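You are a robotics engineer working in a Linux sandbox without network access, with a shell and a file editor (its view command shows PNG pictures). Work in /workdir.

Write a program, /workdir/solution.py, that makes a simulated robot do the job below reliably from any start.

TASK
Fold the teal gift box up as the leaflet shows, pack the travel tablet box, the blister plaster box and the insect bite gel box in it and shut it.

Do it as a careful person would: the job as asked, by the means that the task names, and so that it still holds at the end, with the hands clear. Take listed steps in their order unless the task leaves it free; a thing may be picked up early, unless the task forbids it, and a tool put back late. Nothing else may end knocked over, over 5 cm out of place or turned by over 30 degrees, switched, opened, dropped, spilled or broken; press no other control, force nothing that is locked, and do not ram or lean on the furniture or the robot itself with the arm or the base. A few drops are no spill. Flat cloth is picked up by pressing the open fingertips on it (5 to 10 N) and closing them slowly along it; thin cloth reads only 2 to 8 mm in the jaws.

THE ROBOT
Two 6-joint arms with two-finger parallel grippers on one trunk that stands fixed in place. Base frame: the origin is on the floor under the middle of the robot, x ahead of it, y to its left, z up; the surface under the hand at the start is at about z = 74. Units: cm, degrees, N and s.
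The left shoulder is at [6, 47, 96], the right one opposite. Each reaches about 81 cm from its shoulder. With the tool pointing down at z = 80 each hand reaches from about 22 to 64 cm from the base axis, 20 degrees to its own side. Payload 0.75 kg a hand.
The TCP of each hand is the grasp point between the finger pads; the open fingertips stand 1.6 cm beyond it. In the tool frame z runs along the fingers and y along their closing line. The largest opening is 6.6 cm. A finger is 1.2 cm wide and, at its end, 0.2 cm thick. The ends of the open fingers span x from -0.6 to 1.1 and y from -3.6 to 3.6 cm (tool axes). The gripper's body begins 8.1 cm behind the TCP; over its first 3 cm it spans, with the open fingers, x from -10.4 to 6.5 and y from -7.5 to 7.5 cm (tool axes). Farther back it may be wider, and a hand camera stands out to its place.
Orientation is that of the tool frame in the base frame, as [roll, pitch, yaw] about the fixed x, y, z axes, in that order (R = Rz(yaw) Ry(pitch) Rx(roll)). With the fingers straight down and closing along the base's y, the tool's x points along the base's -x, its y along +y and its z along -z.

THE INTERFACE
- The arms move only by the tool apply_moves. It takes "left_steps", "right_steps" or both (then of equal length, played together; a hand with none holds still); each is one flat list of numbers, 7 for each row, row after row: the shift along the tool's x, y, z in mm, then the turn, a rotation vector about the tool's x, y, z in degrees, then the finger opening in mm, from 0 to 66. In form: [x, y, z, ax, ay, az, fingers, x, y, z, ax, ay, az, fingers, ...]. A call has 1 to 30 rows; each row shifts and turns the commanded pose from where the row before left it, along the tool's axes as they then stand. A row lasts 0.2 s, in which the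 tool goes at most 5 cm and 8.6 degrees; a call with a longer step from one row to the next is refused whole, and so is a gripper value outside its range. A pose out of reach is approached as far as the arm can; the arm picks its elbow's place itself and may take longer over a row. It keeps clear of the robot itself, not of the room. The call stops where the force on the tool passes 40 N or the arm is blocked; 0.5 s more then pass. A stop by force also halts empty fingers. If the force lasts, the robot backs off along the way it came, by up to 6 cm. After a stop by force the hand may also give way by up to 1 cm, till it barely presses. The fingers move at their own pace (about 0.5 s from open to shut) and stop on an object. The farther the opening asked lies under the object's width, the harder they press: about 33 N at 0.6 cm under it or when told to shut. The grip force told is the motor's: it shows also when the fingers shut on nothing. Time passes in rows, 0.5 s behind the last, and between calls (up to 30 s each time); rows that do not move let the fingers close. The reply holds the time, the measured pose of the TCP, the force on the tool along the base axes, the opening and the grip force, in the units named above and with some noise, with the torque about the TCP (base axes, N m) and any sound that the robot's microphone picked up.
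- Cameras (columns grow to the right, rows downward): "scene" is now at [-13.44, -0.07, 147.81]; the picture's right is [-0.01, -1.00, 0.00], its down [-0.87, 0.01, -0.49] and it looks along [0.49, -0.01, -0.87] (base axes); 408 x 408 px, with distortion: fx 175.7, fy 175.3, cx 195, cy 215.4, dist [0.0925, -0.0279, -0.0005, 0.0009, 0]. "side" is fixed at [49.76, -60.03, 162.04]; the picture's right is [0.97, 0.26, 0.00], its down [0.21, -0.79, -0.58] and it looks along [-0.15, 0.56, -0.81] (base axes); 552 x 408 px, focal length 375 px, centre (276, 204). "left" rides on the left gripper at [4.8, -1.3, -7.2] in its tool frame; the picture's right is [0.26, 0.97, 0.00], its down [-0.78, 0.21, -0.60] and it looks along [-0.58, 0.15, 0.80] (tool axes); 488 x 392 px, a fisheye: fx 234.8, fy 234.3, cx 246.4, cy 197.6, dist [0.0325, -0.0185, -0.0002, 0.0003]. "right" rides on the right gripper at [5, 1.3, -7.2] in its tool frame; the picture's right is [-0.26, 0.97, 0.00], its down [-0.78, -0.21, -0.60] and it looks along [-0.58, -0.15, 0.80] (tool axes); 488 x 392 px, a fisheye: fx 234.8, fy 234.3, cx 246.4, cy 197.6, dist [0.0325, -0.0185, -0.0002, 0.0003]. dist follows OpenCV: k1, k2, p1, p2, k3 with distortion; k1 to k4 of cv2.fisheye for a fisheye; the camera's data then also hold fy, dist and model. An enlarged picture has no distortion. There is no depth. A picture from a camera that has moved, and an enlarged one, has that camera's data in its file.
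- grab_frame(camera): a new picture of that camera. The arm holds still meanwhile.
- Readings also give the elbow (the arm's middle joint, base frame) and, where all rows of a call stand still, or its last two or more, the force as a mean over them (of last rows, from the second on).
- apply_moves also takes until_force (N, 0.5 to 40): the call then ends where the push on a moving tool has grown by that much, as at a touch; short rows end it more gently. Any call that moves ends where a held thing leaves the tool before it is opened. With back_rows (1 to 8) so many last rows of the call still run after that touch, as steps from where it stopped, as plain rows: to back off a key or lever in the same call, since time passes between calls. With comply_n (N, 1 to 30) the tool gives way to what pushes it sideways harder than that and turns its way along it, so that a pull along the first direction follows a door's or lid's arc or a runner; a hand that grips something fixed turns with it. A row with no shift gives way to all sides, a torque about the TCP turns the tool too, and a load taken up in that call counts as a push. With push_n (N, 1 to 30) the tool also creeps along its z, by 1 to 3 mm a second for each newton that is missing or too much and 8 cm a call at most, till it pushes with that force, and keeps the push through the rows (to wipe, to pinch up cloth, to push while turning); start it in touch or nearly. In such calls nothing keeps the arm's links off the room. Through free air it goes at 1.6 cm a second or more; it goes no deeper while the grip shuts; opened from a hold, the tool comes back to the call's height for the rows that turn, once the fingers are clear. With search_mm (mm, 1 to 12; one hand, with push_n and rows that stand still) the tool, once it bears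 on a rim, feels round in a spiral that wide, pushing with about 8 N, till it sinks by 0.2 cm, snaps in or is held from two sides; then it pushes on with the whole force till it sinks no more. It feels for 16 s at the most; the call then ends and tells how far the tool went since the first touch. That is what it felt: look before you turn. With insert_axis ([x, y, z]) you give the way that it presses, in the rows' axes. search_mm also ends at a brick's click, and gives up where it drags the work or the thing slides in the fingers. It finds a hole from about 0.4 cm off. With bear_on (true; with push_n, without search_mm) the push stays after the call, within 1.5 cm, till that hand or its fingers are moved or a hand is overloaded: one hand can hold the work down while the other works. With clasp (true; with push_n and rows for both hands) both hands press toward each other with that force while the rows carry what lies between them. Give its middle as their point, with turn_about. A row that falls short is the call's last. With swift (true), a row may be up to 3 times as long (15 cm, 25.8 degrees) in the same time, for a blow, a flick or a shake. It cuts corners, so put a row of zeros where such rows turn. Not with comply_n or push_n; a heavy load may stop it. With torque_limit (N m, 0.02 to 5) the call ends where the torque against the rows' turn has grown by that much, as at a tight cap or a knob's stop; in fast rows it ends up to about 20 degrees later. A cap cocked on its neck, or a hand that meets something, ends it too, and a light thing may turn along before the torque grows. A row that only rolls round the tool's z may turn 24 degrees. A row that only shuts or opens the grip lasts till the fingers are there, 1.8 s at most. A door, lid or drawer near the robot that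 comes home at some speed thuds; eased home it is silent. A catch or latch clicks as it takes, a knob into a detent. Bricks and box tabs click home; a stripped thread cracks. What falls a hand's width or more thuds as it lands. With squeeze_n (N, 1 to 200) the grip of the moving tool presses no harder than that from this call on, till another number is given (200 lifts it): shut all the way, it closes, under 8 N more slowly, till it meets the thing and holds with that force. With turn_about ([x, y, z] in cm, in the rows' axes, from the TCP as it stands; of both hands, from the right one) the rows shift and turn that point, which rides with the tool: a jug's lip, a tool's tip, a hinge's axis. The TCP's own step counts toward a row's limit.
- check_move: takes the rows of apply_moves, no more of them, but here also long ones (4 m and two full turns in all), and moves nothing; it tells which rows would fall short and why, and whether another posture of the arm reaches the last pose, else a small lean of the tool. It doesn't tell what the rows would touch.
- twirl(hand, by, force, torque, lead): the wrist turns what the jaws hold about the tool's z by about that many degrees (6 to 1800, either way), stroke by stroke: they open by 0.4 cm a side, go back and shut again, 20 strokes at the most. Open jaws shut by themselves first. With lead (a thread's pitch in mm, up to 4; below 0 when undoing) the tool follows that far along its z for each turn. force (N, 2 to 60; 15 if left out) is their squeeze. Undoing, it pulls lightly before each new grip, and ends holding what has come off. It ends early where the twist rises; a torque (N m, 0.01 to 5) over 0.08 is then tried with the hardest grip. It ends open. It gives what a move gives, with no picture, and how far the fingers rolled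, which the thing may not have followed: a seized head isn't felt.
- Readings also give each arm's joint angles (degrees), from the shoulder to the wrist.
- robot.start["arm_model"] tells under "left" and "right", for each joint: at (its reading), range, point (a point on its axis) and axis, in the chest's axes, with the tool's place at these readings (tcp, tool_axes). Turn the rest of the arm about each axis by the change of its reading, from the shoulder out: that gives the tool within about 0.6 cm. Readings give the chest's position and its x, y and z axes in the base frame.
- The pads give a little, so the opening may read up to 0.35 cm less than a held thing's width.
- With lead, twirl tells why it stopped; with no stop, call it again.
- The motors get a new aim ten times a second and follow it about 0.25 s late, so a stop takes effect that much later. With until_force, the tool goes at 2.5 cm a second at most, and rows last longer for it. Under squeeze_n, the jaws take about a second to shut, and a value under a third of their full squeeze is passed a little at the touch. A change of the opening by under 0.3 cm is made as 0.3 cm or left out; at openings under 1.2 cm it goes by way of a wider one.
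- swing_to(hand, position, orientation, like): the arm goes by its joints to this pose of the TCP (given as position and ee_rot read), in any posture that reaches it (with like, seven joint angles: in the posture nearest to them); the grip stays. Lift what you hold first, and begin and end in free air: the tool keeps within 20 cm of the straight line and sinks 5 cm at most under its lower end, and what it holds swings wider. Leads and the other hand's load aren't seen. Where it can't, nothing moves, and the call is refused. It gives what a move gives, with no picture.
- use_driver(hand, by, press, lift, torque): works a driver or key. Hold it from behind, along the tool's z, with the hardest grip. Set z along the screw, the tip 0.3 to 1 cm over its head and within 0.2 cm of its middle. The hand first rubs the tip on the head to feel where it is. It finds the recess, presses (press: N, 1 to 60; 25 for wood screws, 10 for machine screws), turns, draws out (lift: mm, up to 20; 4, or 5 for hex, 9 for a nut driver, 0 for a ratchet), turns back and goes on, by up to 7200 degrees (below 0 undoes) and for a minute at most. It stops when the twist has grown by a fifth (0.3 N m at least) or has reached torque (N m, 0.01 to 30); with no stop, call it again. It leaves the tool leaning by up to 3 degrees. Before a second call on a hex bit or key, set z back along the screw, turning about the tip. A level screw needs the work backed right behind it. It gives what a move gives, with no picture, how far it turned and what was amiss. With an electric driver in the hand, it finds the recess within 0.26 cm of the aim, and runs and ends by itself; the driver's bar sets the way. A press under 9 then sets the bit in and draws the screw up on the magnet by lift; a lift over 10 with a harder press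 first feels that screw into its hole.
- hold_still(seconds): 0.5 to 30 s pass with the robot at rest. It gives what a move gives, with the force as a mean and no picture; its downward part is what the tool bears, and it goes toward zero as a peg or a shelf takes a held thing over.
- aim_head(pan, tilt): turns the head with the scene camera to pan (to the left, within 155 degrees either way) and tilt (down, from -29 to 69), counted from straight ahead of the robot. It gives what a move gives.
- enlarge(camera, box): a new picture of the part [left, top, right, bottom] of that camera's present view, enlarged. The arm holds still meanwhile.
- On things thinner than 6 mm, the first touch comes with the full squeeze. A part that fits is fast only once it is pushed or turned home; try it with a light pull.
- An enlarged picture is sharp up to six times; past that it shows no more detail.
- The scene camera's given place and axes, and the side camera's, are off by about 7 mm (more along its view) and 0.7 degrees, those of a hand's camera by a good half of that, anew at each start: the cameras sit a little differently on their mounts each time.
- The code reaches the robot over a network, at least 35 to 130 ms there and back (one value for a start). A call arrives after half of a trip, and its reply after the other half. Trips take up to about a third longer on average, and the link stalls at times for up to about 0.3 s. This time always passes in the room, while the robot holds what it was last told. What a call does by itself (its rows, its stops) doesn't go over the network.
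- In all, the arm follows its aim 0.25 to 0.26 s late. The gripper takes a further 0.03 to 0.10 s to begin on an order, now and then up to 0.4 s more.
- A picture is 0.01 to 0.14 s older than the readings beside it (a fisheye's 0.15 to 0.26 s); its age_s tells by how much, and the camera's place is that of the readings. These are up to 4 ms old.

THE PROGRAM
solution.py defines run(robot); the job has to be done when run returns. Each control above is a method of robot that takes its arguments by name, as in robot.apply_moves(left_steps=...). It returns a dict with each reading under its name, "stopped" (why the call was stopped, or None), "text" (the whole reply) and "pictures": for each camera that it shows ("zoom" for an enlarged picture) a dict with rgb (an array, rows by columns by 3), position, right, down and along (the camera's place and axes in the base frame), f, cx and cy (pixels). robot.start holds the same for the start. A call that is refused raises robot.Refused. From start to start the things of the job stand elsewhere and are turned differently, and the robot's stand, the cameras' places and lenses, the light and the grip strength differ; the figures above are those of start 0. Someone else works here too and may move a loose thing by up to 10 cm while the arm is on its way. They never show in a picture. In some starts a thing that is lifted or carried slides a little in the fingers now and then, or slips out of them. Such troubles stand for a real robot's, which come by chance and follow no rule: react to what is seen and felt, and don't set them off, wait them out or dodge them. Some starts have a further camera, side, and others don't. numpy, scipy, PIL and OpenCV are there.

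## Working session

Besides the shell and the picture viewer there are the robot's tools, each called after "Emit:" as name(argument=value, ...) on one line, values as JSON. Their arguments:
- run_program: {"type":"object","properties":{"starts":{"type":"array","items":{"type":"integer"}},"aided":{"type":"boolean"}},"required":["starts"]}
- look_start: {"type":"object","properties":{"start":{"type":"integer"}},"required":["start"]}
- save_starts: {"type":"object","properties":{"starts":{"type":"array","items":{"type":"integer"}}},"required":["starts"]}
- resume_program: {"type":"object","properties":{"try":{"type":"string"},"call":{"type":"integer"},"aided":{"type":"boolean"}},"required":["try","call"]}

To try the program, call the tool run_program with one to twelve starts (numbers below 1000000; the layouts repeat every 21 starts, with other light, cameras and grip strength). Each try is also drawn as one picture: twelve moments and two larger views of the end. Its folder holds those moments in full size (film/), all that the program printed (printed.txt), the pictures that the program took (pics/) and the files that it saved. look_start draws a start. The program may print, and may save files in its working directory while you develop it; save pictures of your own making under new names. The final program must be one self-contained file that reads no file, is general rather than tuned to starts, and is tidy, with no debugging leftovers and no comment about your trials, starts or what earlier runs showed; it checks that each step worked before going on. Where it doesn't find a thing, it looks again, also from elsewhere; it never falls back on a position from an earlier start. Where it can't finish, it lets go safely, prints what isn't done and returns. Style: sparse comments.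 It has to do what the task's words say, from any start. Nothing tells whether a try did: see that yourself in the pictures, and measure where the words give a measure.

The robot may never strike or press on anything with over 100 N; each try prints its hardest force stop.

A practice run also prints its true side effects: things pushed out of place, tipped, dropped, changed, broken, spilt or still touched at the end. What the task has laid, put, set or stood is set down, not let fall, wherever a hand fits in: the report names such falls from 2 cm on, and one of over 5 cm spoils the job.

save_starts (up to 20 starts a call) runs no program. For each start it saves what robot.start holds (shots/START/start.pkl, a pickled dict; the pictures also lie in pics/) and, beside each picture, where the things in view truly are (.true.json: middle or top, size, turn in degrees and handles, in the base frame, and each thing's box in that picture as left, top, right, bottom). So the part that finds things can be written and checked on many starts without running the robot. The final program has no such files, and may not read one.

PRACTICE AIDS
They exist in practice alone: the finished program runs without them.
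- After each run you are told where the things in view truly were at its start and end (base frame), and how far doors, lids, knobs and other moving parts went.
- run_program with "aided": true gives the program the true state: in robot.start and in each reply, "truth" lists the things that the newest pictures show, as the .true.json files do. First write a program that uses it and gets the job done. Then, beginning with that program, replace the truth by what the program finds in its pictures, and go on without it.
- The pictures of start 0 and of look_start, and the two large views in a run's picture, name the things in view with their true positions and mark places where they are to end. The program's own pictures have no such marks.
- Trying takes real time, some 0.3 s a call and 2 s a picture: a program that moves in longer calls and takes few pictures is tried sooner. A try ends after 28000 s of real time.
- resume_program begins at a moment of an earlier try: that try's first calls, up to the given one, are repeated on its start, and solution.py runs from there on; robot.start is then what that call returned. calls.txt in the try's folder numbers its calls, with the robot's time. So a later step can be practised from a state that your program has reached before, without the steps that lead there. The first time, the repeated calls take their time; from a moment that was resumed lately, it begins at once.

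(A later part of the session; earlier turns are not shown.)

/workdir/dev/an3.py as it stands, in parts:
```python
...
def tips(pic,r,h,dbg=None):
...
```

View /workdir/v/a.png

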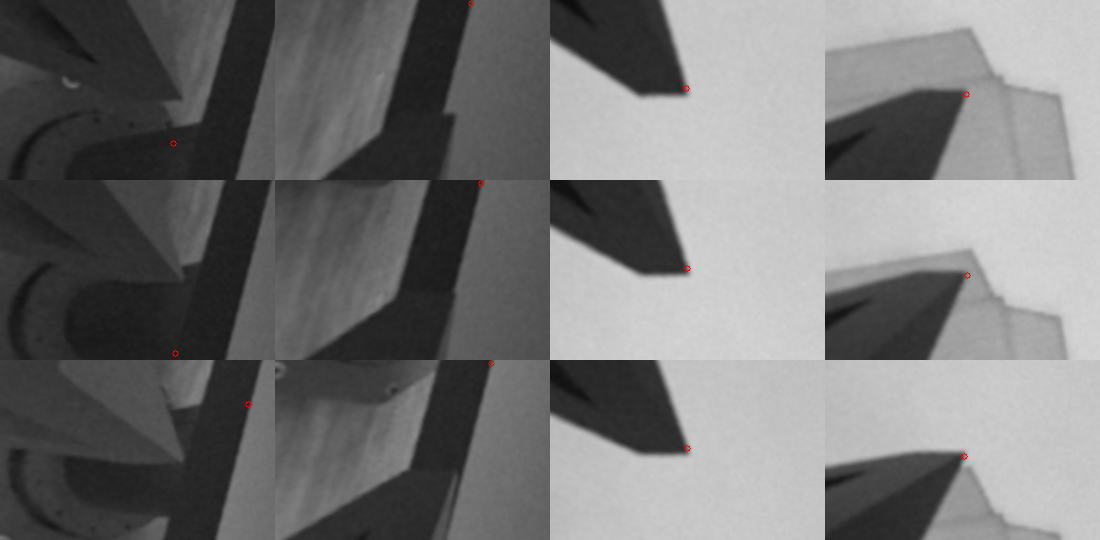

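```bash
cd /workdir
cat > dev/a_base.py <<'E'
"""Folds the teal gift box, packs the three cartons and shuts it.  Units: cm, degrees, N."""
import cv2
import numpy as np
from scipy.ndimage import map_coordinates
from scipy.optimize import least_squares
from scipy.spatial.transform import Rotation

TABLE = 74.0
CARD = 0.2
X, Y, Z = np.eye(3)


class Failed(Exception):
    pass


def vec(*values):
    return np.array(values, float)


def unit(v):
    v = np.asarray(v, float)
    return v / np.linalg.norm(v, axis=-1, keepdims=True)


def sin(a):
    return np.sin(np.radians(a))


def cos(a):
    return np.cos(np.radians(a))


def atan2(y, x):
    return np.degrees(np.arctan2(y, x))


def wrap(a):
    return (a + 180) % 360 - 180


def rot(v):
    return cv2.Rodrigues(np.radians(np.asarray(v, float)))[0]


def rotvec(R):
    return Rotation.from_matrix(R).as_rotvec(degrees=True)


def tool_frame(z, x):
    z = unit(z)
    x = unit(x - z * (z @ x))
    return np.column_stack([x, np.cross(z, x), z])
E
cat > dev/b_arm.py <<'E'
# ---------------------------------------------------------------- arms

JOINTS = [0, 1, 3, 4, 5, 6]
LOW = vec(-170, -100, 5, -170, -100, -170)
HIGH = vec(170, 69.5, 175, 170, 122, 170)
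TIP = vec(0.55, 0, 1.6)
SAG = vec(0, 0.183, 0.18, 1.0, 0.3, 0)
FRICTION = vec(0.13, 0.5, 0.5, 0.22, 0.24, 0.2)
LOAD_FRICTION = vec(0, 0.09, 0, 0, 0, 0)


class Chain:
    """Kinematics of one arm; err holds joint zeros (6), shoulder shift (3), tilt (2) and link lengths (3)."""

    def __init__(self, shoulder, err=np.zeros(14)):
        self.sign = -np.sign(shoulder[1])
        self.zero = err[:6]
        self.origin = shoulder + err[6:9]
        self.base = rot([err[9], err[10], 0])
        self.upper = vec(5.955, 0, 30 + err[11])
        self.fore, self.hand = 30 + err[12], 19.97 + err[13]

    def links(self, q):
        q = q + self.zero
        R, p, axes, points = self.base, self.origin, [], []
        for angle, axis, step in zip(q, [Z * self.sign, Y, Y, Z * self.sign, Y, Z * self.sign],
                                     [0 * Z, self.upper, 0 * Z, self.fore * Z, 0 * Z, self.hand * Z]):
            axes.append(R @ axis)
            points.append(p)
            R = R @ rot(axis * angle)
            p = p + R @ step
        return p, R, np.array(axes), np.array(points)

    def pose(self, q):
        return self.links(q)[:2]

    def joints(self, p, R, near=None):
        w = self.base.T @ (p - R[:, 2] * self.hand - self.origin)
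        upper, reach = np.linalg.norm(self.upper), np.linalg.norm(w)
        c = (reach ** 2 - upper ** 2 - self.fore ** 2) / (2 * upper * self.fore)
        if abs(c) > 1:
            return None
        bend, offset = np.degrees(np.arccos(c)), atan2(self.upper[0], self.upper[2])
        waist = atan2(w[1], w[0])
        lift = atan2(np.hypot(w[0], w[1]), w[2]) - atan2(self.fore * sin(bend), upper + self.fore * c) - offset
        M = (self.base @ rot(Z * waist) @ rot(Y * (lift + bend + offset))).T @ R
        q = vec(waist * self.sign, lift, bend + offset, atan2(M[1, 2], M[0, 2]) * self.sign,
                atan2(np.hypot(M[0, 2], M[1, 2]), M[2, 2]), atan2(M[2, 1], -M[2, 0]) * self.sign) - self.zero
        if near is not None:
            q = near + wrap(q - near)
        return q

    def gravity(self, q):
        p, R, axes, P = self.links(q)
        masses = [(1, 0.79, P[1] + 0.68 * (P[2] - P[1])), (2, 0.73, P[2] + 0.62 * (P[4] - P[2])),
                  (4, 0.115, P[4] + 4.7 * R[:, 2]), (5, 0.6, p - 10 * R[:, 2] - 0.8 * R[:, 0])]
        torque = np.zeros(6)
        for link, mass, centre in masses:
            torque[:link + 1] += (np.cross(axes, centre - P)[:, 2] * -0.0981 * mass)[:link + 1]
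        return torque


class Pose:
    """The point midway between the fingertips, the tool's axes and the opening."""

    def __init__(self, tip, R, width):
        self.tip, self.R, self.width = np.asarray(tip, float), R, width

    def moved(self, shift=(0, 0, 0), width=None):
        return Pose(self.tip + shift, self.R, self.width if width is None else width)

    def blend(self, other, t):
        return Pose(self.tip + t * (other.tip - self.tip), self.R @ rot(t * rotvec(self.R.T @ other.R)),
                    self.width + t * (other.width - self.width))


class Arm:
    """Turns true fingertip poses into commands that allow for the sag and friction of the joints."""

    def __init__(self, name, start):
        self.name = name
        self.shoulder = np.array(start['arm_model'][name]['point'][1]) + np.round(start['chest position'])
        self.nominal = self.true = Chain(self.shoulder)
        self.mount = np.zeros(6)
        self.trim = {1: np.zeros(6), -1: np.zeros(6)}
        self.read(start)
        self.command = self.q.copy()
        self.aim = self.pose()

    def read(self, reply):
        n = self.name
        self.reading = (np.array(reply[n + '_position']),
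                        Rotation.from_euler('xyz', reply[n + '_ee_rot'], degrees=True).as_matrix())
        self.q = np.array(reply[n + '_joint angles'])[JOINTS]
        fine = self.nominal.joints(*self.reading, near=self.q)
        if fine is not None and np.abs(fine - self.q).max() < 0.3:
            self.q = np.clip(fine, self.q - 0.05, self.q + 0.05)
        self.width = reply[n + '_width']
        self.force = np.array(reply[n + '_contact_force'])

    def pose(self):
        p, R = self.true.pose(self.q)
        return Pose(p + R @ TIP, R, self.width)

    def solve(self, pose, near=None):
        return self.true.joints(pose.tip - pose.R @ TIP, pose.R, near)

    def reaches(self, pose, margin=0.0):
        q = self.solve(pose)
        return q is not None and bool(np.all(q > LOW + margin) and np.all(q < HIGH - margin) and q[4] > 8)

    def commands(self, poses):
        """Joint commands for a run of poses, and the way in which each joint last moves."""
        at, out, way = self.q, [], np.zeros(6)
        for pose in poses:
            q = self.solve(pose, at)
            if q is None or np.any(q < LOW - 3) or np.any(q > HIGH + 3):
                raise Failed('a pose is out of reach of the %s arm' % self.name)
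            torque = self.nominal.gravity(q)
            way = np.where(np.abs(q - at) > 0.02, np.sign(q - at), way)
            band = FRICTION + LOAD_FRICTION * np.abs(torque)
            trim = np.where(way > 0, self.trim[1], np.where(way < 0, self.trim[-1], (self.trim[1] + self.trim[-1]) / 2))
            out.append(np.clip(q - SAG * torque + way * band + trim, LOW - 4, HIGH + vec(4, 0.4, 2, 4, 3, 4)))
            at = np.where(np.abs(q - at) > 0.02, q, at)
        return out, way, q

    def rows(self, commands, poses):
        rows = []
        p, R = self.nominal.pose(self.command)
        for command, pose in zip(commands, poses):
            p1, R1 = self.nominal.pose(command)
            rows.append([*(10 * R.T @ (p1 - p)), *rotvec(R.T @ R1), 10 * np.clip(pose.width, 0, 6.6)])
            p, R = p1, R1
        return np.array(rows)

    def learn(self, way, wanted, before):
        for sign in (1, -1):
            moved = (way == sign) & (sign * (self.q - before) > 0.15)
            self.trim[sign] = np.clip(self.trim[sign] + 0.5 * moved * (wanted - self.q), -0.7, 0.7)


class Rig:
    """Both arms and the cameras."""

    def __init__(self, robot):
        self.robot = robot
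        self.arms = {n: Arm(n, robot.start) for n in ('left', 'right')}
        self.last = robot.start

    def take(self, reply):
        self.last = reply
        for arm in self.arms.values():
            if arm.name + '_position' in reply:
                arm.read(reply)
        return reply

    def swing(self, arm, pose):
        q = arm.solve(pose)
        q = q - SAG * arm.nominal.gravity(q)
        p, R = arm.nominal.pose(q)
        angles = Rotation.from_matrix(R).as_euler('xyz', degrees=True)
        self.take(self.robot.swing_to(hand=arm.name, position=p.tolist(), orientation=angles.tolist(),
                                      like=np.insert(q, 2, 0).tolist()))
        arm.command, arm.aim = q, pose.moved(width=arm.aim.width)

    def move(self, paths, step=2.0, learn=False):
        """Plays lists of poses (one list an arm, all of one length), at most `step` cm a row."""
        runs = {arm: [] for arm in paths}
        at = {arm: arm.aim for arm in paths}
        for goals in zip(*paths.values()):
            goals = dict(zip(paths, goals))
            size = max(max(np.linalg.norm(g.tip - at[a].tip), np.linalg.norm(rotvec(at[a].R.T @ g.R)) / 2.5)
                       for a, g in goals.items())
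            count = max(1, int(np.ceil(size / step)))
            for arm, goal in goals.items():
                runs[arm] += [at[arm].blend(goal, (i + 1) / count) for i in range(count)]
            at = goals
        if step > 0.6:
            for arm, run in runs.items():
                end, prior = run[-1], ([arm.aim] + run)[-2]
                run[-1:] = [prior.blend(end, t) for t in (0.7, 0.93, 1)]
        plans = {arm: arm.commands(run) for arm, run in runs.items()}
        before = {arm: arm.q for arm in paths}
        rows = {arm: arm.rows(plans[arm][0], runs[arm]) for arm in paths}
        total = len(next(iter(rows.values())))
        for first in range(0, total, 30):
            steps = {arm.name + '_steps': r[first:first + 30].ravel().tolist() for arm, r in rows.items()}
            reply = self.take(self.robot.apply_moves(**steps))
            if reply['stopped']:
                raise Failed('a move was stopped: ' + reply['stopped'])
        for arm, (commands, way, wanted) in plans.items():
            arm.command, arm.aim = commands[-1], at[arm]
            if learn:
                arm.learn(way, wanted, before[arm])

    def go(self, arm, *poses, step=2.0, learn=False):
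        self.move({arm: list(poses)}, step, learn)

    def settle(self, *arms, tolerance=0.12):
        """Corrects what is left between aim and reading; for hands in free air."""
        for _ in range(3):
            off = [a for a in arms if np.linalg.norm(a.pose().tip - a.aim.tip) > tolerance]
            if not off:
                break
            self.move({a: [a.aim] * 2 for a in off}, 0.5, learn=True)

    def look(self, camera):
        return self.take(self.robot.grab_frame(camera=camera))['pictures'][camera]
E
cat > dev/c_see.py <<'E'
# ---------------------------------------------------------------- cameras

class View:
    """A picture with its camera's pose."""

    def __init__(self, picture):
        self.pic = picture
        self.rgb = picture['rgb'].astype(np.float32)
        u, _, v = np.linalg.svd(np.column_stack([picture['right'], picture['down'], picture['along']]))
        self.p, self.R = np.array(picture['position'], float), u @ v

    def project(self, points, p=None, R=None):
        pic = self.pic
        x, y, z = ((points - (self.p if p is None else p)) @ (self.R if R is None else R)).T
        k = pic.get('dist')
        if pic.get('model') == 'fisheye':
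            r = np.hypot(x, y) + 1e-9
            t = np.minimum(np.arctan2(r, z), 1.45)
            s = t * (1 + t * t * (k[0] + t * t * (k[1] + t * t * (k[2] + t * t * k[3])))) / r
            u, v = x * s, y * s
        else:
            u, v = x / np.maximum(z, 0.1), y / np.maximum(z, 0.1)
            if k is not None:
                r2 = np.minimum(u * u + v * v, 3.0)
                s = 1 + r2 * (k[0] + r2 * (k[1] + r2 * k[4]))
                u, v = (u * s + 2 * k[2] * u * v + k[3] * (r2 + 2 * u * u),
                        v * s + k[2] * (r2 + 2 * v * v) + 2 * k[3] * u * v)
        return np.stack([pic['cx'] - 0.5 + pic['f'] * u, pic['cy'] - 0.5 + pic.get('fy', pic['f']) * v], -1)

    def sample(self, image, points):
        uv = self.project(points.reshape(-1, 3)).astype(np.float32).reshape(points.shape[:-1] + (2,))
        return cv2.remap(image, uv[..., 0], uv[..., 1], cv2.INTER_LINEAR)


RIM = [[(0, -17.65), (4.55, -17.65)], [(4.7, -17.92), (6.5, -17.92)], [(6.65, -17.63), (8.15, -17.63), (8.35, -13.15)],
       [(8.9, -13.15), (12.2, -13.15), (13.22, -11.2), (13.22, -7.3)], [(13.45, -7.3), (13.45, 7.3)],
       [(13.3, 7.3), (13.3, 10.8), (12.25, 12.7), (8.9, 12.7)],
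       [(11.0, 15.1), (12.3, 17.4), (12.3, 24.4), (8.4, 25.9)], [(7.8, 26.9), (6.6, 30.7), (0, 30.7)]]


def flat_rim():
    points, normals = [], []
    for line in RIM:
        for a, b in zip(np.array(line, float), np.array(line[1:], float)):
            length, d = np.linalg.norm(b - a), unit(b - a)
            for t in np.linspace(0.3, length - 0.3, int(length / 0.5)):
                for s in (1, -1):
                    points.append([s * (a[0] + d[0] * t), a[1] + d[1] * t, CARD * 0.75])
                    normals.append([s * d[1], -d[0], 0])
    return np.array(points), np.array(normals)


def fit_flat(view, points, normals, reach=30):
    """The camera pose that lays the blank's rim on its teal edges, and that pose's information matrix."""
    rgb = view.rgb
    total = rgb.sum(2) + 1
    teal = cv2.GaussianBlur((rgb[..., 1] - rgb[..., 0]) / 255, (0, 0), 0.7)
    inner = (((rgb[..., 1] - rgb[..., 0]) / total > 0.08) & (total > 100)).astype(np.float32)
    outer = ((rgb[..., 0] >= rgb[..., 1] * 0.93) & (total > 270)).astype(np.float32)
    p, R = view.p.copy(), view.R.copy()
    prior = np.diag([1, 1, 1, 0.1, 0.1, 0.1])
    for span in [s for s in (30, 30, 20, 12, 8, 5, 3, 3) if s <= reach]:
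        uv = view.project(points, p, R)
        along = unit(view.project(points + 0.05 * np.cross(Z, normals), p, R) - uv + 1e-9)
        n = view.project(points + 0.05 * normals, p, R) - uv
        n = unit(n - along * (n * along).sum(1)[:, None] + 1e-9)
        s = np.arange(-span - 3, span + 3.01, 0.5)
        line = uv[:, None] + n[:, None] * s[None, :, None]
        T, I, O = (map_coordinates(a, [line[..., 1], line[..., 0]], order=1) for a in (teal, inner, outer))
        drop = T[:, 5:-7] - T[:, 7:-5]
        score = drop * (I[:, :-12] > 0.9) * (O[:, 12:] > 0.9)
        i, k = np.arange(len(uv)), np.clip(score.argmax(1), 1, score.shape[1] - 2)
        a, b, c = drop[i, k - 1], drop[i, k], drop[i, k + 1]
        ok = (score[i, k] > 0.015) & (b >= a) & (b >= c) & (unit(points - p) @ R[:, 2] > 0.2)
        if ok.sum() < 40:
            return None
        seen = (uv + n * (s[6:-6][k] + 0.25 * (a - c) / np.minimum(a - 2 * b + c, -1e-6))[:, None])[ok]
        sigma = max(span / 5, 0.5)
        for _ in range(3):
            def miss(x):
                return ((view.project(points[ok], p + x[:3], rot(x[3:]) @ R) - seen) * n[ok]).sum(1)
            r = miss(np.zeros(6))
            J = np.array([(miss(0.01 * e) - r) / 0.01 for e in np.eye(6)]).T
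            w = 1 / (sigma ** 2 + r ** 2)
            info = J.T @ (J * w[:, None])
            x = -np.linalg.solve(info + prior, J.T @ (w * r) + prior @ np.r_[p - view.p, rotvec(R @ view.R.T)])
            p, R = p + x[:3], rot(x[3:]) @ R
    if np.median(np.abs(r)) > 0.7:
        return None
    return p, R, info


def camera_in_tool(view, reading):
    return reading[1].T @ (view.p - reading[0]), reading[1].T @ view.R


def fingertip_rays(view, reading, width):
    """Camera-frame rays to the outer corner of each fingertip, with that corner's place in the tool frame."""
    p, R = reading
    found = []
    for side in (-1, 1):
        corner = vec(1.03, side * (width / 2 + 0.12), 1.6)
        x, y = np.meshgrid(np.arange(-1.5, 2.8, 0.02), corner[1] + np.arange(-1.5, 1.5, 0.02))
        grey = view.sample(view.rgb.max(2), np.stack([x, y, np.full_like(x, 1.6)], -1) @ R.T + p)
        dark, bright = np.percentile(grey, 8), np.percentile(grey[:, -40:], 5)
        if bright < 1.8 * dark:
            continue
        _, labels, stats, _ = cv2.connectedComponentsWithStats((grey < (dark + bright) / 2).astype(np.uint8))
        finger = labels == 1 + stats[1:, 4].argmax()
        end = finger & (x > x[finger].max() - 0.05)
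        seen = vec(x[finger].max(), y[end].mean(), 1.6)
        if np.linalg.norm(seen - corner) < 1.3:
            found.append((unit(view.R.T @ (R @ seen + p - view.p)), corner))
    return found


ARM_SPREAD = vec(1, 1, 1, 3, 2, 3, 0.4, 0.4, 0.4, 0.3, 0.3, 0.15, 0.15, 0.1, 0.4, 0.4, 0.4, 0.4, 0.4, 0.4)


def calibrate(arm, shots, tips):
    """Fits the arm's errors to camera poses found from the blank; returns the misfit at the fingertips."""
    floor = np.diag(vec(0.08, 0.08, 0.08, 0.3, 0.3, 0.3) ** 2)
    weights = [np.linalg.cholesky(np.linalg.inv(4 * np.linalg.inv(info + 1e-3 * np.eye(6)) + floor)).T
               for *_, info in shots]

    def misses(x):
        chain, out = Chain(arm.shoulder, x[:14]), []
        for q, (cp, cR), p, R, _ in shots:
            tp, tR = chain.pose(q)
            out.append(np.r_[tp + tR @ (cp + x[14:17]) - p, rotvec(tR @ rot(x[17:]) @ cR @ R.T)])
        return out

    def residuals(x):
        rays = [(unit(corner - cp - x[14:17]) - rot(x[17:]) @ cR @ ray) / 0.004 for ray, corner, (cp, cR) in tips]
        return np.concatenate([w @ m for w, m in zip(weights, misses(x))] + rays + [x / ARM_SPREAD])

    x = least_squares(residuals, np.zeros(20), loss='soft_l1', f_scale=2, x_scale=ARM_SPREAD, max_nfev=25).x
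    arm.true, arm.mount, arm.errors = Chain(arm.shoulder, x[:14]), x[14:], x
    return np.array(misses(x))
E
cat > dev/an4.py <<'E'
for f in ['a_base','b_arm','c_see']: exec(open(f'dev/{f}.py').read())
import pickle,time
np.set_printoptions(precision=2,suppress=True,linewidth=220)
for run in ['005_start2','005_start9']:
  d=pickle.load(open(f'runs/{run}/log.pkl','rb'))
  for h in ['left','right']:
    arm=Arm(h,d['start']); shots=[];tips=[]; t=time.time()
    for e in d['log']:
        if e['h']!=h or e['pic'] is None: continue
        b={t['name']:t for t in e['r']['truth']}['teal gift box']
        c=np.array(b['centre']); c[2]=74; Rb=rot(Z*(-172.07 if run=='005_start2' else 169.9))
        arm.read(e['r']); v=View(e['pic']); P,N=flat_rim()
        f=fit_flat(v,P@Rb.T+c,N@Rb.T); ct=camera_in_tool(v,arm.reading)
        tips+=[(*x,ct) for x in fingertip_rays(v,arm.reading,arm.width)]
        if f: shots.append((arm.q,ct,*f))
        assert np.abs(arm.nominal.pose(arm.q)[0]-arm.reading[0]).max()<0.1
    t1=time.time(); m=calibrate(arm,shots,tips[:8])
    print(run,h,len(shots),len(tips),round(t1-t,1),round(time.time()-t1,1),arm.errors,'\n   rms',np.sqrt((m**2).mean(0)),'med',np.median(abs(m),0))
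E
python3 dev/an4.py
```

```text
005_start2 left 16 32 0.9 0.6 [-0.47 -0.28  0.21  0.32 -0.32 -1.47 -0.14 -0.25 -0.32  0.04 -0.05  0.07 -0.08  0.03 -0.85 -0.26  0.42  0.01  0.47 -0.17] 
   rms [0.15 0.18 0.11 0.21 0.42 0.28] med [0.11 0.07 0.03 0.13 0.28 0.17]
005_start2 right 20 40 1.1 0.5 [-0.85 -0.43 -0.17  3.32  0.47 -0.99  0.19 -0.16 -0.11  0.04  0.27 -0.02  0.04 -0.03  0.35 -0.04 -0.05 -0.22 -0.4   0.44] 
   rms [0.21 0.21 0.1  0.29 0.36 0.32] med [0.13 0.09 0.06 0.14 0.23 0.13]
005_start9 left 17 34 1.0 0.4 [-0.27  0.11  0.43 -0.29 -0.7   0.8  -0.09 -0.28  0.02  0.13 -0.14  0.03 -0.03 -0.01 -0.53  0.06  0.37 -0.19 -0.03  0.02] 
   rms [0.14 0.2  0.15 0.23 0.39 0.37] med [0.11 0.09 0.07 0.11 0.26 0.19]
005_start9 right 20 40 1.1 0.5 [ 0.39 -0.1   0.13 -0.39 -1.38  4.23 -0.02  0.1   0.07 -0.27  0.07 -0.1  -0.08 -0.08 -0.56 -0.4   0.76 -0.23 -0.25  0.01] 
   rms [0.22 0.24 0.15 0.4  0.37 0.39] med [0.17 0.19 0.07 0.3  0.19 0.31]
```

```bash
cd /workdir; cat > dev/build.py <<'E'
import sys
parts=sys.argv[1:]
open('/workdir/solution.py','w').write('\n\n'.join(open(f'/workdir/dev/{p}.py').read() for p in parts))
E
cat > dev/x_dbg.py <<'E'
# ---- debugging helpers
import pickle, os, traceback
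np.set_printoptions(precision=2, suppress=True, linewidth=200)
SHORT = {'back wall':'BW','lid':'LID','left back ear':'lbe','right back ear':'rbe','left front ear':'lfe','right front ear':'rfe','left lid wing':'lw','right lid wing':'rw','left side':'LS','right side':'RS','inner wall':'IW','wall top':'WT','front wall':'FW','lid flap':'FL'}
SNAPS = []
def truth(rig):
    return {t['name']: t for t in rig.last.get('truth') or []}
def true_box(rig):
    T = truth(rig); b = T['teal gift box']; c = np.array(b['centre']); c[2] = TABLE
    return c, b['yaw']
def fine_box(rig):
    T = truth(rig); c, yaw = true_box(rig)
    far = [t['centre'] for n, t in T.items() if n[14:] in ('lid', 'lid flap', 'back wall')]
    near = [t['centre'] for n, t in T.items() if n[14:] in ('inner wall', 'wall top', 'front wall', '')]
    v = np.mean(far, 0) - np.mean(near, 0)
    return c, atan2(v[1], v[0]) - 90
def angles(rig):
    return {SHORT[n[14:]]: t['now'] for n, t in truth(rig).items() if 'now' in t}
def say(rig, tag, *arms, only=None):
    T = truth(rig); b = T.get('teal gift box')
    s = ' '.join(f'{k}={v:.0f}' for k, v in sorted(angles(rig).items()) if abs(v) > 0.7 and (only is None or k in only))
    e = ' '.join(f'{a.name[0]}err={a.pose().tip - a.aim.tip} F={a.force.round()}' for a in arms)
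    snd = [l for l in rig.last['text'].split('\n') if 'sound' in l or 'click' in l or 'hear' in l]
    print(f"{tag:14s}", (b['centre'], b['yaw'], b['tilt']) if b else '', s, e, *snd)
def snap(rig, tag, point, half=14, camera='side'):
    pics = rig.robot.start['pictures'] if not hasattr(rig, 'pics0') else rig.pics0
    v = View(pics[camera]); uv = v.project(np.array([point]))[0]
    r = half * v.pic['f'] / np.linalg.norm(point - v.p); h, w = v.rgb.shape[:2]
    box = [int(max(0, uv[0] - r * w / h)), int(max(0, uv[1] - r)), int(min(w, uv[0] + r * w / h)), int(min(h, uv[1] + r))]
    keep(tag, rig.take(rig.robot.enlarge(camera=camera, box=box))['pictures']['zoom']['rgb'])
def keep(tag, rgb):
    im = cv2.resize(np.ascontiguousarray(rgb[..., ::-1]).astype(np.uint8), (400, 320), interpolation=cv2.INTER_AREA)
    im = (255 * (im / 255.) ** 0.8).astype(np.uint8)
    cv2.putText(im, tag, (4, 16), 0, 0.55, (0, 0, 255), 2); SNAPS.append(im)
    for s in range((len(SNAPS) - 1) // 12, (len(SNAPS) - 1) // 12 + 1):
        ims = SNAPS[s * 12:s * 12 + 12]; ims = ims + [im * 0] * (-len(ims) % 4)
        cv2.imwrite(f'sheet{s}.png', np.vstack([np.hstack(ims[i:i + 4]) for i in range(0, len(ims), 4)]))
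class Counter:
    def __init__(s, robot): s.r = robot; s.n = 0; s.start = robot.start; s.Refused = robot.Refused
    def __getattr__(s, k):
        f = getattr(s.r, k)
        def g(**a):
            out = f(**a); s.n += 1; return out
        return g
def save(name, job):
    rb = job.rig.robot; job.rig.robot = None; job.rig.pics0 = getattr(job.rig, 'pics0', rb.start['pictures'])
    import copyreg
    def plain(o):
        if isinstance(o, dict): return {k: plain(v) for k, v in o.items()}
        if isinstance(o, list): return [plain(v) for v in o]
        if type(o).__name__ in ('Job', 'Rig', 'Arm', 'Chain', 'Pose', 'Box', 'Item', 'View'):
            if id(o) in seen: return ('__ref__', id(o))
            seen.add(id(o)); return ('__obj__', type(o).__name__, id(o), plain(o.__dict__))
        return o
    seen = set(); pickle.dump((plain(job), rb.n), open(name + '.pkl', 'wb')); job.rig.robot = rb
    print('CHECKPOINT', name, 'call', rb.n)
def load(path, robot):
    objs = {}
    def build(o):
        if isinstance(o, dict): return {k: build(v) for k, v in o.items()}
        if isinstance(o, list): return [build(v) for v in o]
        if isinstance(o, tuple) and len(o) and isinstance(o[0], str) and o[0] == '__ref__': return objs[o[1]]
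        if isinstance(o, tuple) and len(o) and isinstance(o[0], str) and o[0] == '__obj__':
            x = objs[o[2]] = object.__new__(globals()[o[1]]); x.__dict__.update(build(o[3])); return x
        return o
    d, n = pickle.load(open('/workdir/runs/' + path + '.pkl', 'rb')); job = build(d)
    job.rig.robot = Counter(robot); job.rig.robot.n = n; job.rig.take(robot.start)
    return job
E
cat > dev/e1.py <<'E'
class Box:
    def __init__(s, c, yaw):
        s.place(c, yaw)
    def place(s, c, yaw):
        s.c, s.yaw = np.array(c, float), yaw
        s.R = rot(Z * yaw); s.flip = 1 if s.R[0, 0] < 0 else -1
        s.A = s.R @ np.diag([s.flip, 1, 1])
    def at(s, *p): return s.c + s.A @ vec(*p)
    def dir(s, *p): return s.A @ vec(*p)
    def pose(s, tip, z, x, width, finger=None):
        R = tool_frame(s.dir(*z), s.dir(*x)); t = s.at(*tip)
        if finger is not None: t = t - R[:, 1] * np.sign(R[:, 1] @ s.dir(*finger)) * width / 2
        return Pose(t, R, width)
class Job:
    def __init__(s, robot):
        s.rig = Rig(robot)
    def setup(s):
        rig = s.rig; s.box = box = Box(*fine_box(rig))
        s.front, s.back = (rig.arms['left'], rig.arms['right'])[::box.flip]
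        P, N = flat_rim(); P = P @ box.R.T + box.c; N = N @ box.R.T
        for arm in rig.arms.values():
            sg = np.sign(arm.shoulder[1]); arm.park = Pose(vec(36, 33 * sg, 97), tool_frame(-Z, -X), 6.6)
            rig.swing(arm, arm.park)
        for arm in rig.arms.values():
            sg = np.sign(arm.shoulder[1]); shots, tips = [], []
            for dx, dy, h, tx, ty, turn in [(0, 10, 16, 0, 15, 0), (-6, 8, 10, 15, 0, -60), (2, 6, 9, 0, 35, -100), (2, 2, 10, 20, 40, -40), (-4, 0, 9, 10, 25, 50), (0, 8, 12, -5, 10, 90)]:
                z = unit([np.tan(np.radians(tx)), -sg * np.tan(np.radians(ty)), -1])
                pose = Pose(box.c + vec(dx, sg * dy, h), tool_frame(z, rot(Z * turn * sg) @ -X), 6.6)
                while not arm.reaches(pose, 3): pose = pose.moved(unit((arm.shoulder - pose.tip) * [1, 1, 0]))
                rig.go(arm, pose, step=2.5, learn=True); e0 = arm.pose().tip - pose.tip
                v = View(rig.look(arm.name)); ct = camera_in_tool(v, arm.reading); f = fit_flat(v, P, N)
                tips += [(*x, ct) for x in fingertip_rays(v, arm.reading, arm.width)]
                if f: shots.append((arm.q, ct, *f))
                print(arm.name, e0, arm.q.round(), f is not None)
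            m = calibrate(arm, shots, tips); print(arm.errors, np.abs(m).mean(0), arm.trim)
            arm.aim = arm.pose(); rig.go(arm, arm.park, step=2.5, learn=True)
def run(robot):
    job = Job(Counter(robot)); job.setup(); save('cal', job)
    rig, box, F, B = job.rig, job.box, job.front, job.back
    hold = lambda h: box.pose((0, -5, h), (0, sin(40), -cos(40)), (0, 1, 0), 6.6)
    rig.go(F, hold(8), hold(1.5)); rig.settle(F); rig.go(F, hold(-0.4), step=0.4); say(rig, 'hold', F)
    lift = lambda u, h, t=22: box.pose((u, 3, h), (-sin(t), 0, -cos(t)), (0, -1, 0), 6.6, (1, 0, 0))
    rig.go(B, lift(14.5, 10), lift(14.5, 1.2)); rig.settle(B); say(rig, 'over', B)
    rig.go(B, lift(14.5, -0.2), step=0.3); say(rig, 'down', B)
    for u in (13.8, 13.3, 12.9, 12.5):
        rig.go(B, lift(u, -0.2), step=0.2); say(rig, f'in {u}', B)
    keep('in', rig.look(B.name)['rgb']); snap(rig, 'in', box.at(8, 0, 0), camera='scene')
    for a in (10, 20, 35, 50, 70, 90):
        rig.go(B, lift(8.65 + 3.8 * cos(a), 3.8 * sin(a)), step=0.4); say(rig, f'arc {a}', B)
    keep('90', rig.look(B.name)['rgb']); snap(rig, '90', box.at(8, 0, 0), camera='scene')
    for a in (90, 115, 140):
        rig.go(B, lift(8.65 + 3.8 * cos(a), 3.8 * sin(a)), step=0.6); say(rig, f'arc {a}', B)
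        rig.go(B, *[lift(8.65 + 3.8 * cos(b), 3.8 * sin(b)) for b in range(a, 20, -20)], step=1); say(rig, f'back', B)
    rig.take(robot.hold_still(seconds=10)); say(rig, 'wait')
E
python3 dev/build.py a_base b_arm c_see x_dbg e1
```

```text
(no output)
```

Emit:
run_program(starts=[16], aided=true)

```text
start 16: the program crashed; ended at 59 s after 31 calls; force stops 0; side effects: travel box is still touched; picture: runs/007_start16/film.png
truly, at the start (base frame, cm): teal gift box middle [45.5, -2.2, 74.1], turned -179.0 degrees; travel tablet box middle [44.4, 32.6, 74.9], turned -141.0 degrees; teal gift box inside top [45.5, -2.3, 74.3], turned -179.0 degrees; blister plaster box middle [69.4, 16.2, 74.8], turned -66.0 degrees; insect bite gel box middle [60.0, -39.3, 75.0], turned -90.0 degrees; teal gift box inner wall middle [45.2, 13.3, 74.1], turned to 0.0 degrees (shut 90.0, open 0.0); teal gift box wall top middle [45.3, 10.6, 74.1], turned to -0.0 degrees (shut 90.0, open 0.0); teal gift box right front ear middle [34.3, 7.9, 74.1], turned to -0.0 degrees (shut 90.0, open 0.0); teal gift box front wall middle [45.3, 7.9, 74.1], turned to -0.0 degrees (shut 90.0, open 0.0); teal gift box right side middle [34.4, -2.4, 74.1], turned to -0.0 degrees (shut 90.0, open 0.0); teal gift box left front ear middle [56.4, 8.3, 74.1], turned to -0.0 degrees (shut 90.0, open 0.0); teal gift box left side middle [56.6, -2.0, 74.1], turned to 0.0 degrees (shut 90.0, open 0.0); teal gift box right back ear middle [34.6, -12.4, 74.1], turned to 0.0 degrees (shut 90.0, open 0.0); teal gift box back wall middle [45.7, -12.2, 74.1], turned to -0.0 degrees (shut 90.0, open 0.0); teal gift box right lid wing middle [35.8, -22.3, 74.1], turned to 0.0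 degrees (shut 90.0, open 0.0); teal gift box left back ear middle [56.7, -12.0, 74.1], turned to 0.0 degrees (shut 90.0, open 0.0)
truly, at the end (base frame, cm): teal gift box middle [45.8, -2.5, 74.1], turned -179.0 degrees; travel tablet box middle [44.4, 32.6, 74.9], turned -141.0 degrees; teal gift box inside top [45.8, -2.7, 74.3], turned -179.0 degrees; blister plaster box middle [69.4, 16.2, 74.8], turned -66.0 degrees; insect bite gel box middle [60.0, -39.3, 75.0], turned -90.0 degrees; teal gift box front wall middle [45.6, 7.6, 74.2], turned to 0.0 degrees (shut 90.0, open 0.0); teal gift box wall top middle [45.6, 10.3, 74.2], turned to -0.0 degrees (shut 90.0, open 0.0); teal gift box inner wall middle [45.5, 13.0, 74.2], turned to -0.0 degrees (shut 90.0, open 0.0); teal gift box right front ear middle [34.6, 7.5, 74.2], turned to 0.0 degrees (shut 90.0, open 0.0); teal gift box left front ear middle [56.7, 7.9, 74.2], turned to 0.0 degrees (shut 90.0, open 0.0); teal gift box right side middle [34.7, -2.7, 74.1], turned to 0.0 degrees (shut 90.0, open 0.0); teal gift box left side middle [56.9, -2.3, 74.2], turned to 0.0 degrees (shut 90.0, open 0.0); teal gift box back wall middle [46.0, -12.6, 74.1], turned to 0.0 degrees (shut 90.0, open 0.0); teal gift box right back ear middle [35.0, -12.7, 74.1], turned to 0.0 degrees (shut 90.0, open 0.0); teal gift box left back ear middle [57.0, -12.3, 74.2], turned to 0.0 degrees (shut 90.0, open 0.0); teal gift box lid middle [46.2, -22.1, 74.1], turned to -0.0 degrees (shut 90.0, open 0.0)
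truly, parts that move: teal gift box inner wall turns from 90 (shut) to 0 (open) degrees: 0 at the start, 0 to 0 on the way, -0 at the end; teal gift box wall top turns from 90 (shut) to 0 (open) degrees: -0 at the start, -0 to -0 on the way, -0 at the end; teal gift box right front ear turns from 90 (shut) to 0 (open) degrees: -0 at the start, -0 to -0 on the way, 0 at the end; teal gift box front wall turns from 90 (shut) to 0 (open) degrees: -0 at the start, -0 to -0 on the way, 0 at the end; teal gift box right side turns from 90 (shut) to 0 (open) degrees: -0 at the start, -0 to -0 on the way, 0 at the end; teal gift box left front ear turns from 90 (shut) to 0 (open) degrees: -0 at the start, -0 to -0 on the way, 0 at the end; teal gift box left side turns from 90 (shut) to 0 (open) degrees: 0 at the start, 0 to 0 on the way, 0 at the end; teal gift box right back ear turns from 90 (shut) to 0 (open) degrees: 0 at the start, 0 to 0 on the way, 0 at the end
left [ 0.03 -0.07  0.12] [40. 37. 63. 12. 70. 37.] True
left [ 0.14  0.03 -0.01] [ 56.  37.  76. -14.  59.   2.] True
left [-0.   -0.07 -0.  ] [ 37.  43.  73.  38.  48. -87.] True
left [-0.08 -0.04 -0.01] [ 43.  40.  81.  40.  25. -21.] True
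left [-0.05 -0.18  0.04] [51. 41. 74. 13. 41. 91.] True
left [0.06 0.02 0.04] [ 42.  47.  53.  11.  77. 130.] True
[-1.22  0.13 -0.31  3.27 -0.79 -2.66 -0.2   0.05 -0.01 -0.04  0.03 -0.05  0.01  0.   -0.32  0.52  0.98  0.24 -0.08 -0.08] [0.23 0.15 0.09 0.13 0.29 0.27] {1: array([-0.01, -0.1 , -0.09, -0.03, -0.04,  0.15]), -1: array([ 0.01,  0.01,  0.32,  0.01,  0.13, -0.06])}
right [0.29 0.13 0.19] [36. 31. 73. 13. 67. 32.] True
right [ 0.04  0.09 -0.05] [ 53.  30.  88. -15.  54.   0.] True
right [-0.01  0.03  0.15] [ 33.  38.  81.  41.  48. -94.] True
right [-0.06 -0.02 -0.1 ] [ 39.  35.  90.  49.  24. -33.] True
right [-0.01  0.01  0.01] [47. 35. 85. 17. 36. 84.] True
right [-0.11  0.03  0.  ] [ 38.  40.  66.  12.  72. 125.] True
[ 0.51  0.05 -0.2  -0.59 -1.33 -3.19 -0.26  0.04  0.01 -0.14 -0.1  -0.01  0.01 -0.05  0.51 -0.08 -1.08  0.   -0.2   0.03] [0.2  0.25 0.06 0.3  0.21 0.29] {1: array([ 0.04,  0.01,  0.  , -0.04, -0.01,  0.17]), -1: array([ 0.  , -0.11,  0.28,  0.2 , -0.05, -0.22])}
CHECKPOINT cal call 28
hold           ([45.8, -2.5, 74.1], -179.0, 0)  lerr=[ 0.26 -0.43  1.17] F=[-11.  10.  14.]
Traceback (most recent call last):
  File "solution.py", line 519, in run
    rig.go(B, lift(14.5, 10), lift(14.5, 1.2)); rig.settle(B); say(rig, 'over', B)
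    ~~~~~~^^^^^^^^^^^^^^^^^^^^^^^^^^^^^^^^^^^^
  File "solution.py", line 252, in go
    self.move({arm: list(poses)}, step, learn)
    ~~~~~~~~~^^^^^^^^^^^^^^^^^^^^^^^^^^^^^^^^^
  File "solution.py", line 237, in move
    plans = {arm: arm.commands(run) for arm, run in runs.items()}
                  ~~~~~~~~~~~~^^^^^
  File "solution.py", line 173, in commands
    raise Failed('a pose is out of reach of the %s arm' % self.name)
<run_path>.Failed: a pose is out of reach of the right arm
```

View /workdir/runs/007_start16/film.png

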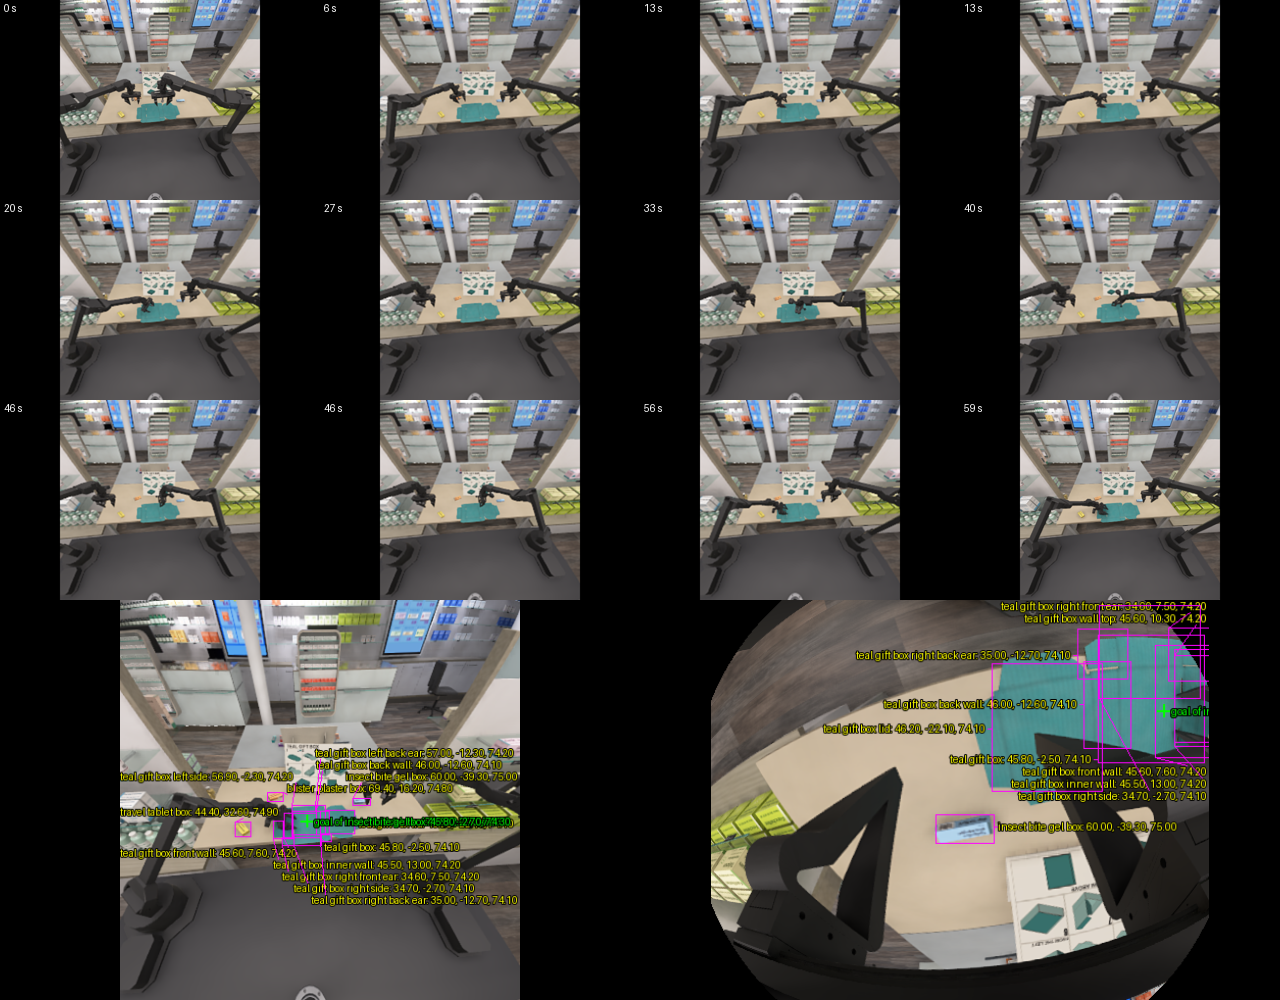

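```bash
cd /workdir; python3 - <<'E'
s=open('dev/e1.py').read()
open('dev/d_job0.py','w').write(s[:s.index('def run(robot)')])
E
cat > dev/e2.py <<'E'
def run(robot):
    job = load('007_start16/cal', robot)
    rig, box, F, B = job.rig, job.box, job.front, job.back
    for arm, sg in ((F, 1), (B, -1)):
        for z, x, w in [((0, 0.3 * sg, -1), (1, 0, 0), 0), ((0, sg, -1.1), (0, -sg, 0), 6.6), ((0, sg, -1.1), (1, 0, 0), 0), ((0, 0, -1), (0, -sg, 0), 0)]:
            P = lambda h: box.pose((5, -4 * sg, h), z, x, w)
            rig.go(arm, P(6), P(1.5), learn=True); rig.settle(arm); rig.go(arm, P(-0.5), step=0.3)
            print(arm.name, z, x, w, arm.pose().tip - P(0).tip, arm.force, arm.q.round())
            rig.go(arm, P(6))
        rig.go(arm, arm.park)
    hold = lambda h: box.pose((0, -5.5, h), (0, sin(45), -cos(45)), (0, -1, 0), 6.6)
    rig.go(F, hold(8), hold(1.5)); rig.settle(F); rig.go(F, hold(-0.4), step=0.4); say(rig, 'hold', F)
    lift = lambda u, h, t=22: box.pose((u, 6, h), (-sin(t), 0, -cos(t)), (0, 1, 0), 6.6, (1, 0, 0))
    rig.go(B, lift(14.5, 14), lift(14.5, 1.2)); rig.settle(B); say(rig, 'over', B)
    save('held', job)
    rig.go(B, lift(14.5, -0.2), step=0.3); say(rig, 'down', B)
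    for u in (13.8, 13.3, 12.9, 12.5):
        rig.go(B, lift(u, -0.2), step=0.2); say(rig, f'in {u}', B)
    keep('in', rig.look(B.name)['rgb']); snap(rig, 'in', box.at(8, 0, 0), camera='scene')
    for a in (10, 20, 35, 50, 70, 90):
        rig.go(B, lift(8.65 + 3.8 * cos(a), 3.8 * sin(a)), step=0.4); say(rig, f'arc {a}', B)
    keep('90', rig.look(B.name)['rgb']); snap(rig, '90', box.at(8, 0, 0), camera='scene')
    for a in (90, 115, 140):
        rig.go(B, *[lift(8.65 + 3.8 * cos(b), 3.8 * sin(b)) for b in range(a - 60, a + 1, 20)], step=0.6); say(rig, f'arc {a}', B)
        rig.go(B, *[lift(8.65 + 3.8 * cos(b), 3.8 * sin(b)) for b in range(a, 20, -20)], step=1); say(rig, f'back', B)
    rig.take(robot.hold_still(seconds=10)); say(rig, 'wait')
E
python3 dev/build.py a_base b_arm c_see x_dbg d_job0 e2
```

```text
(no output)
```

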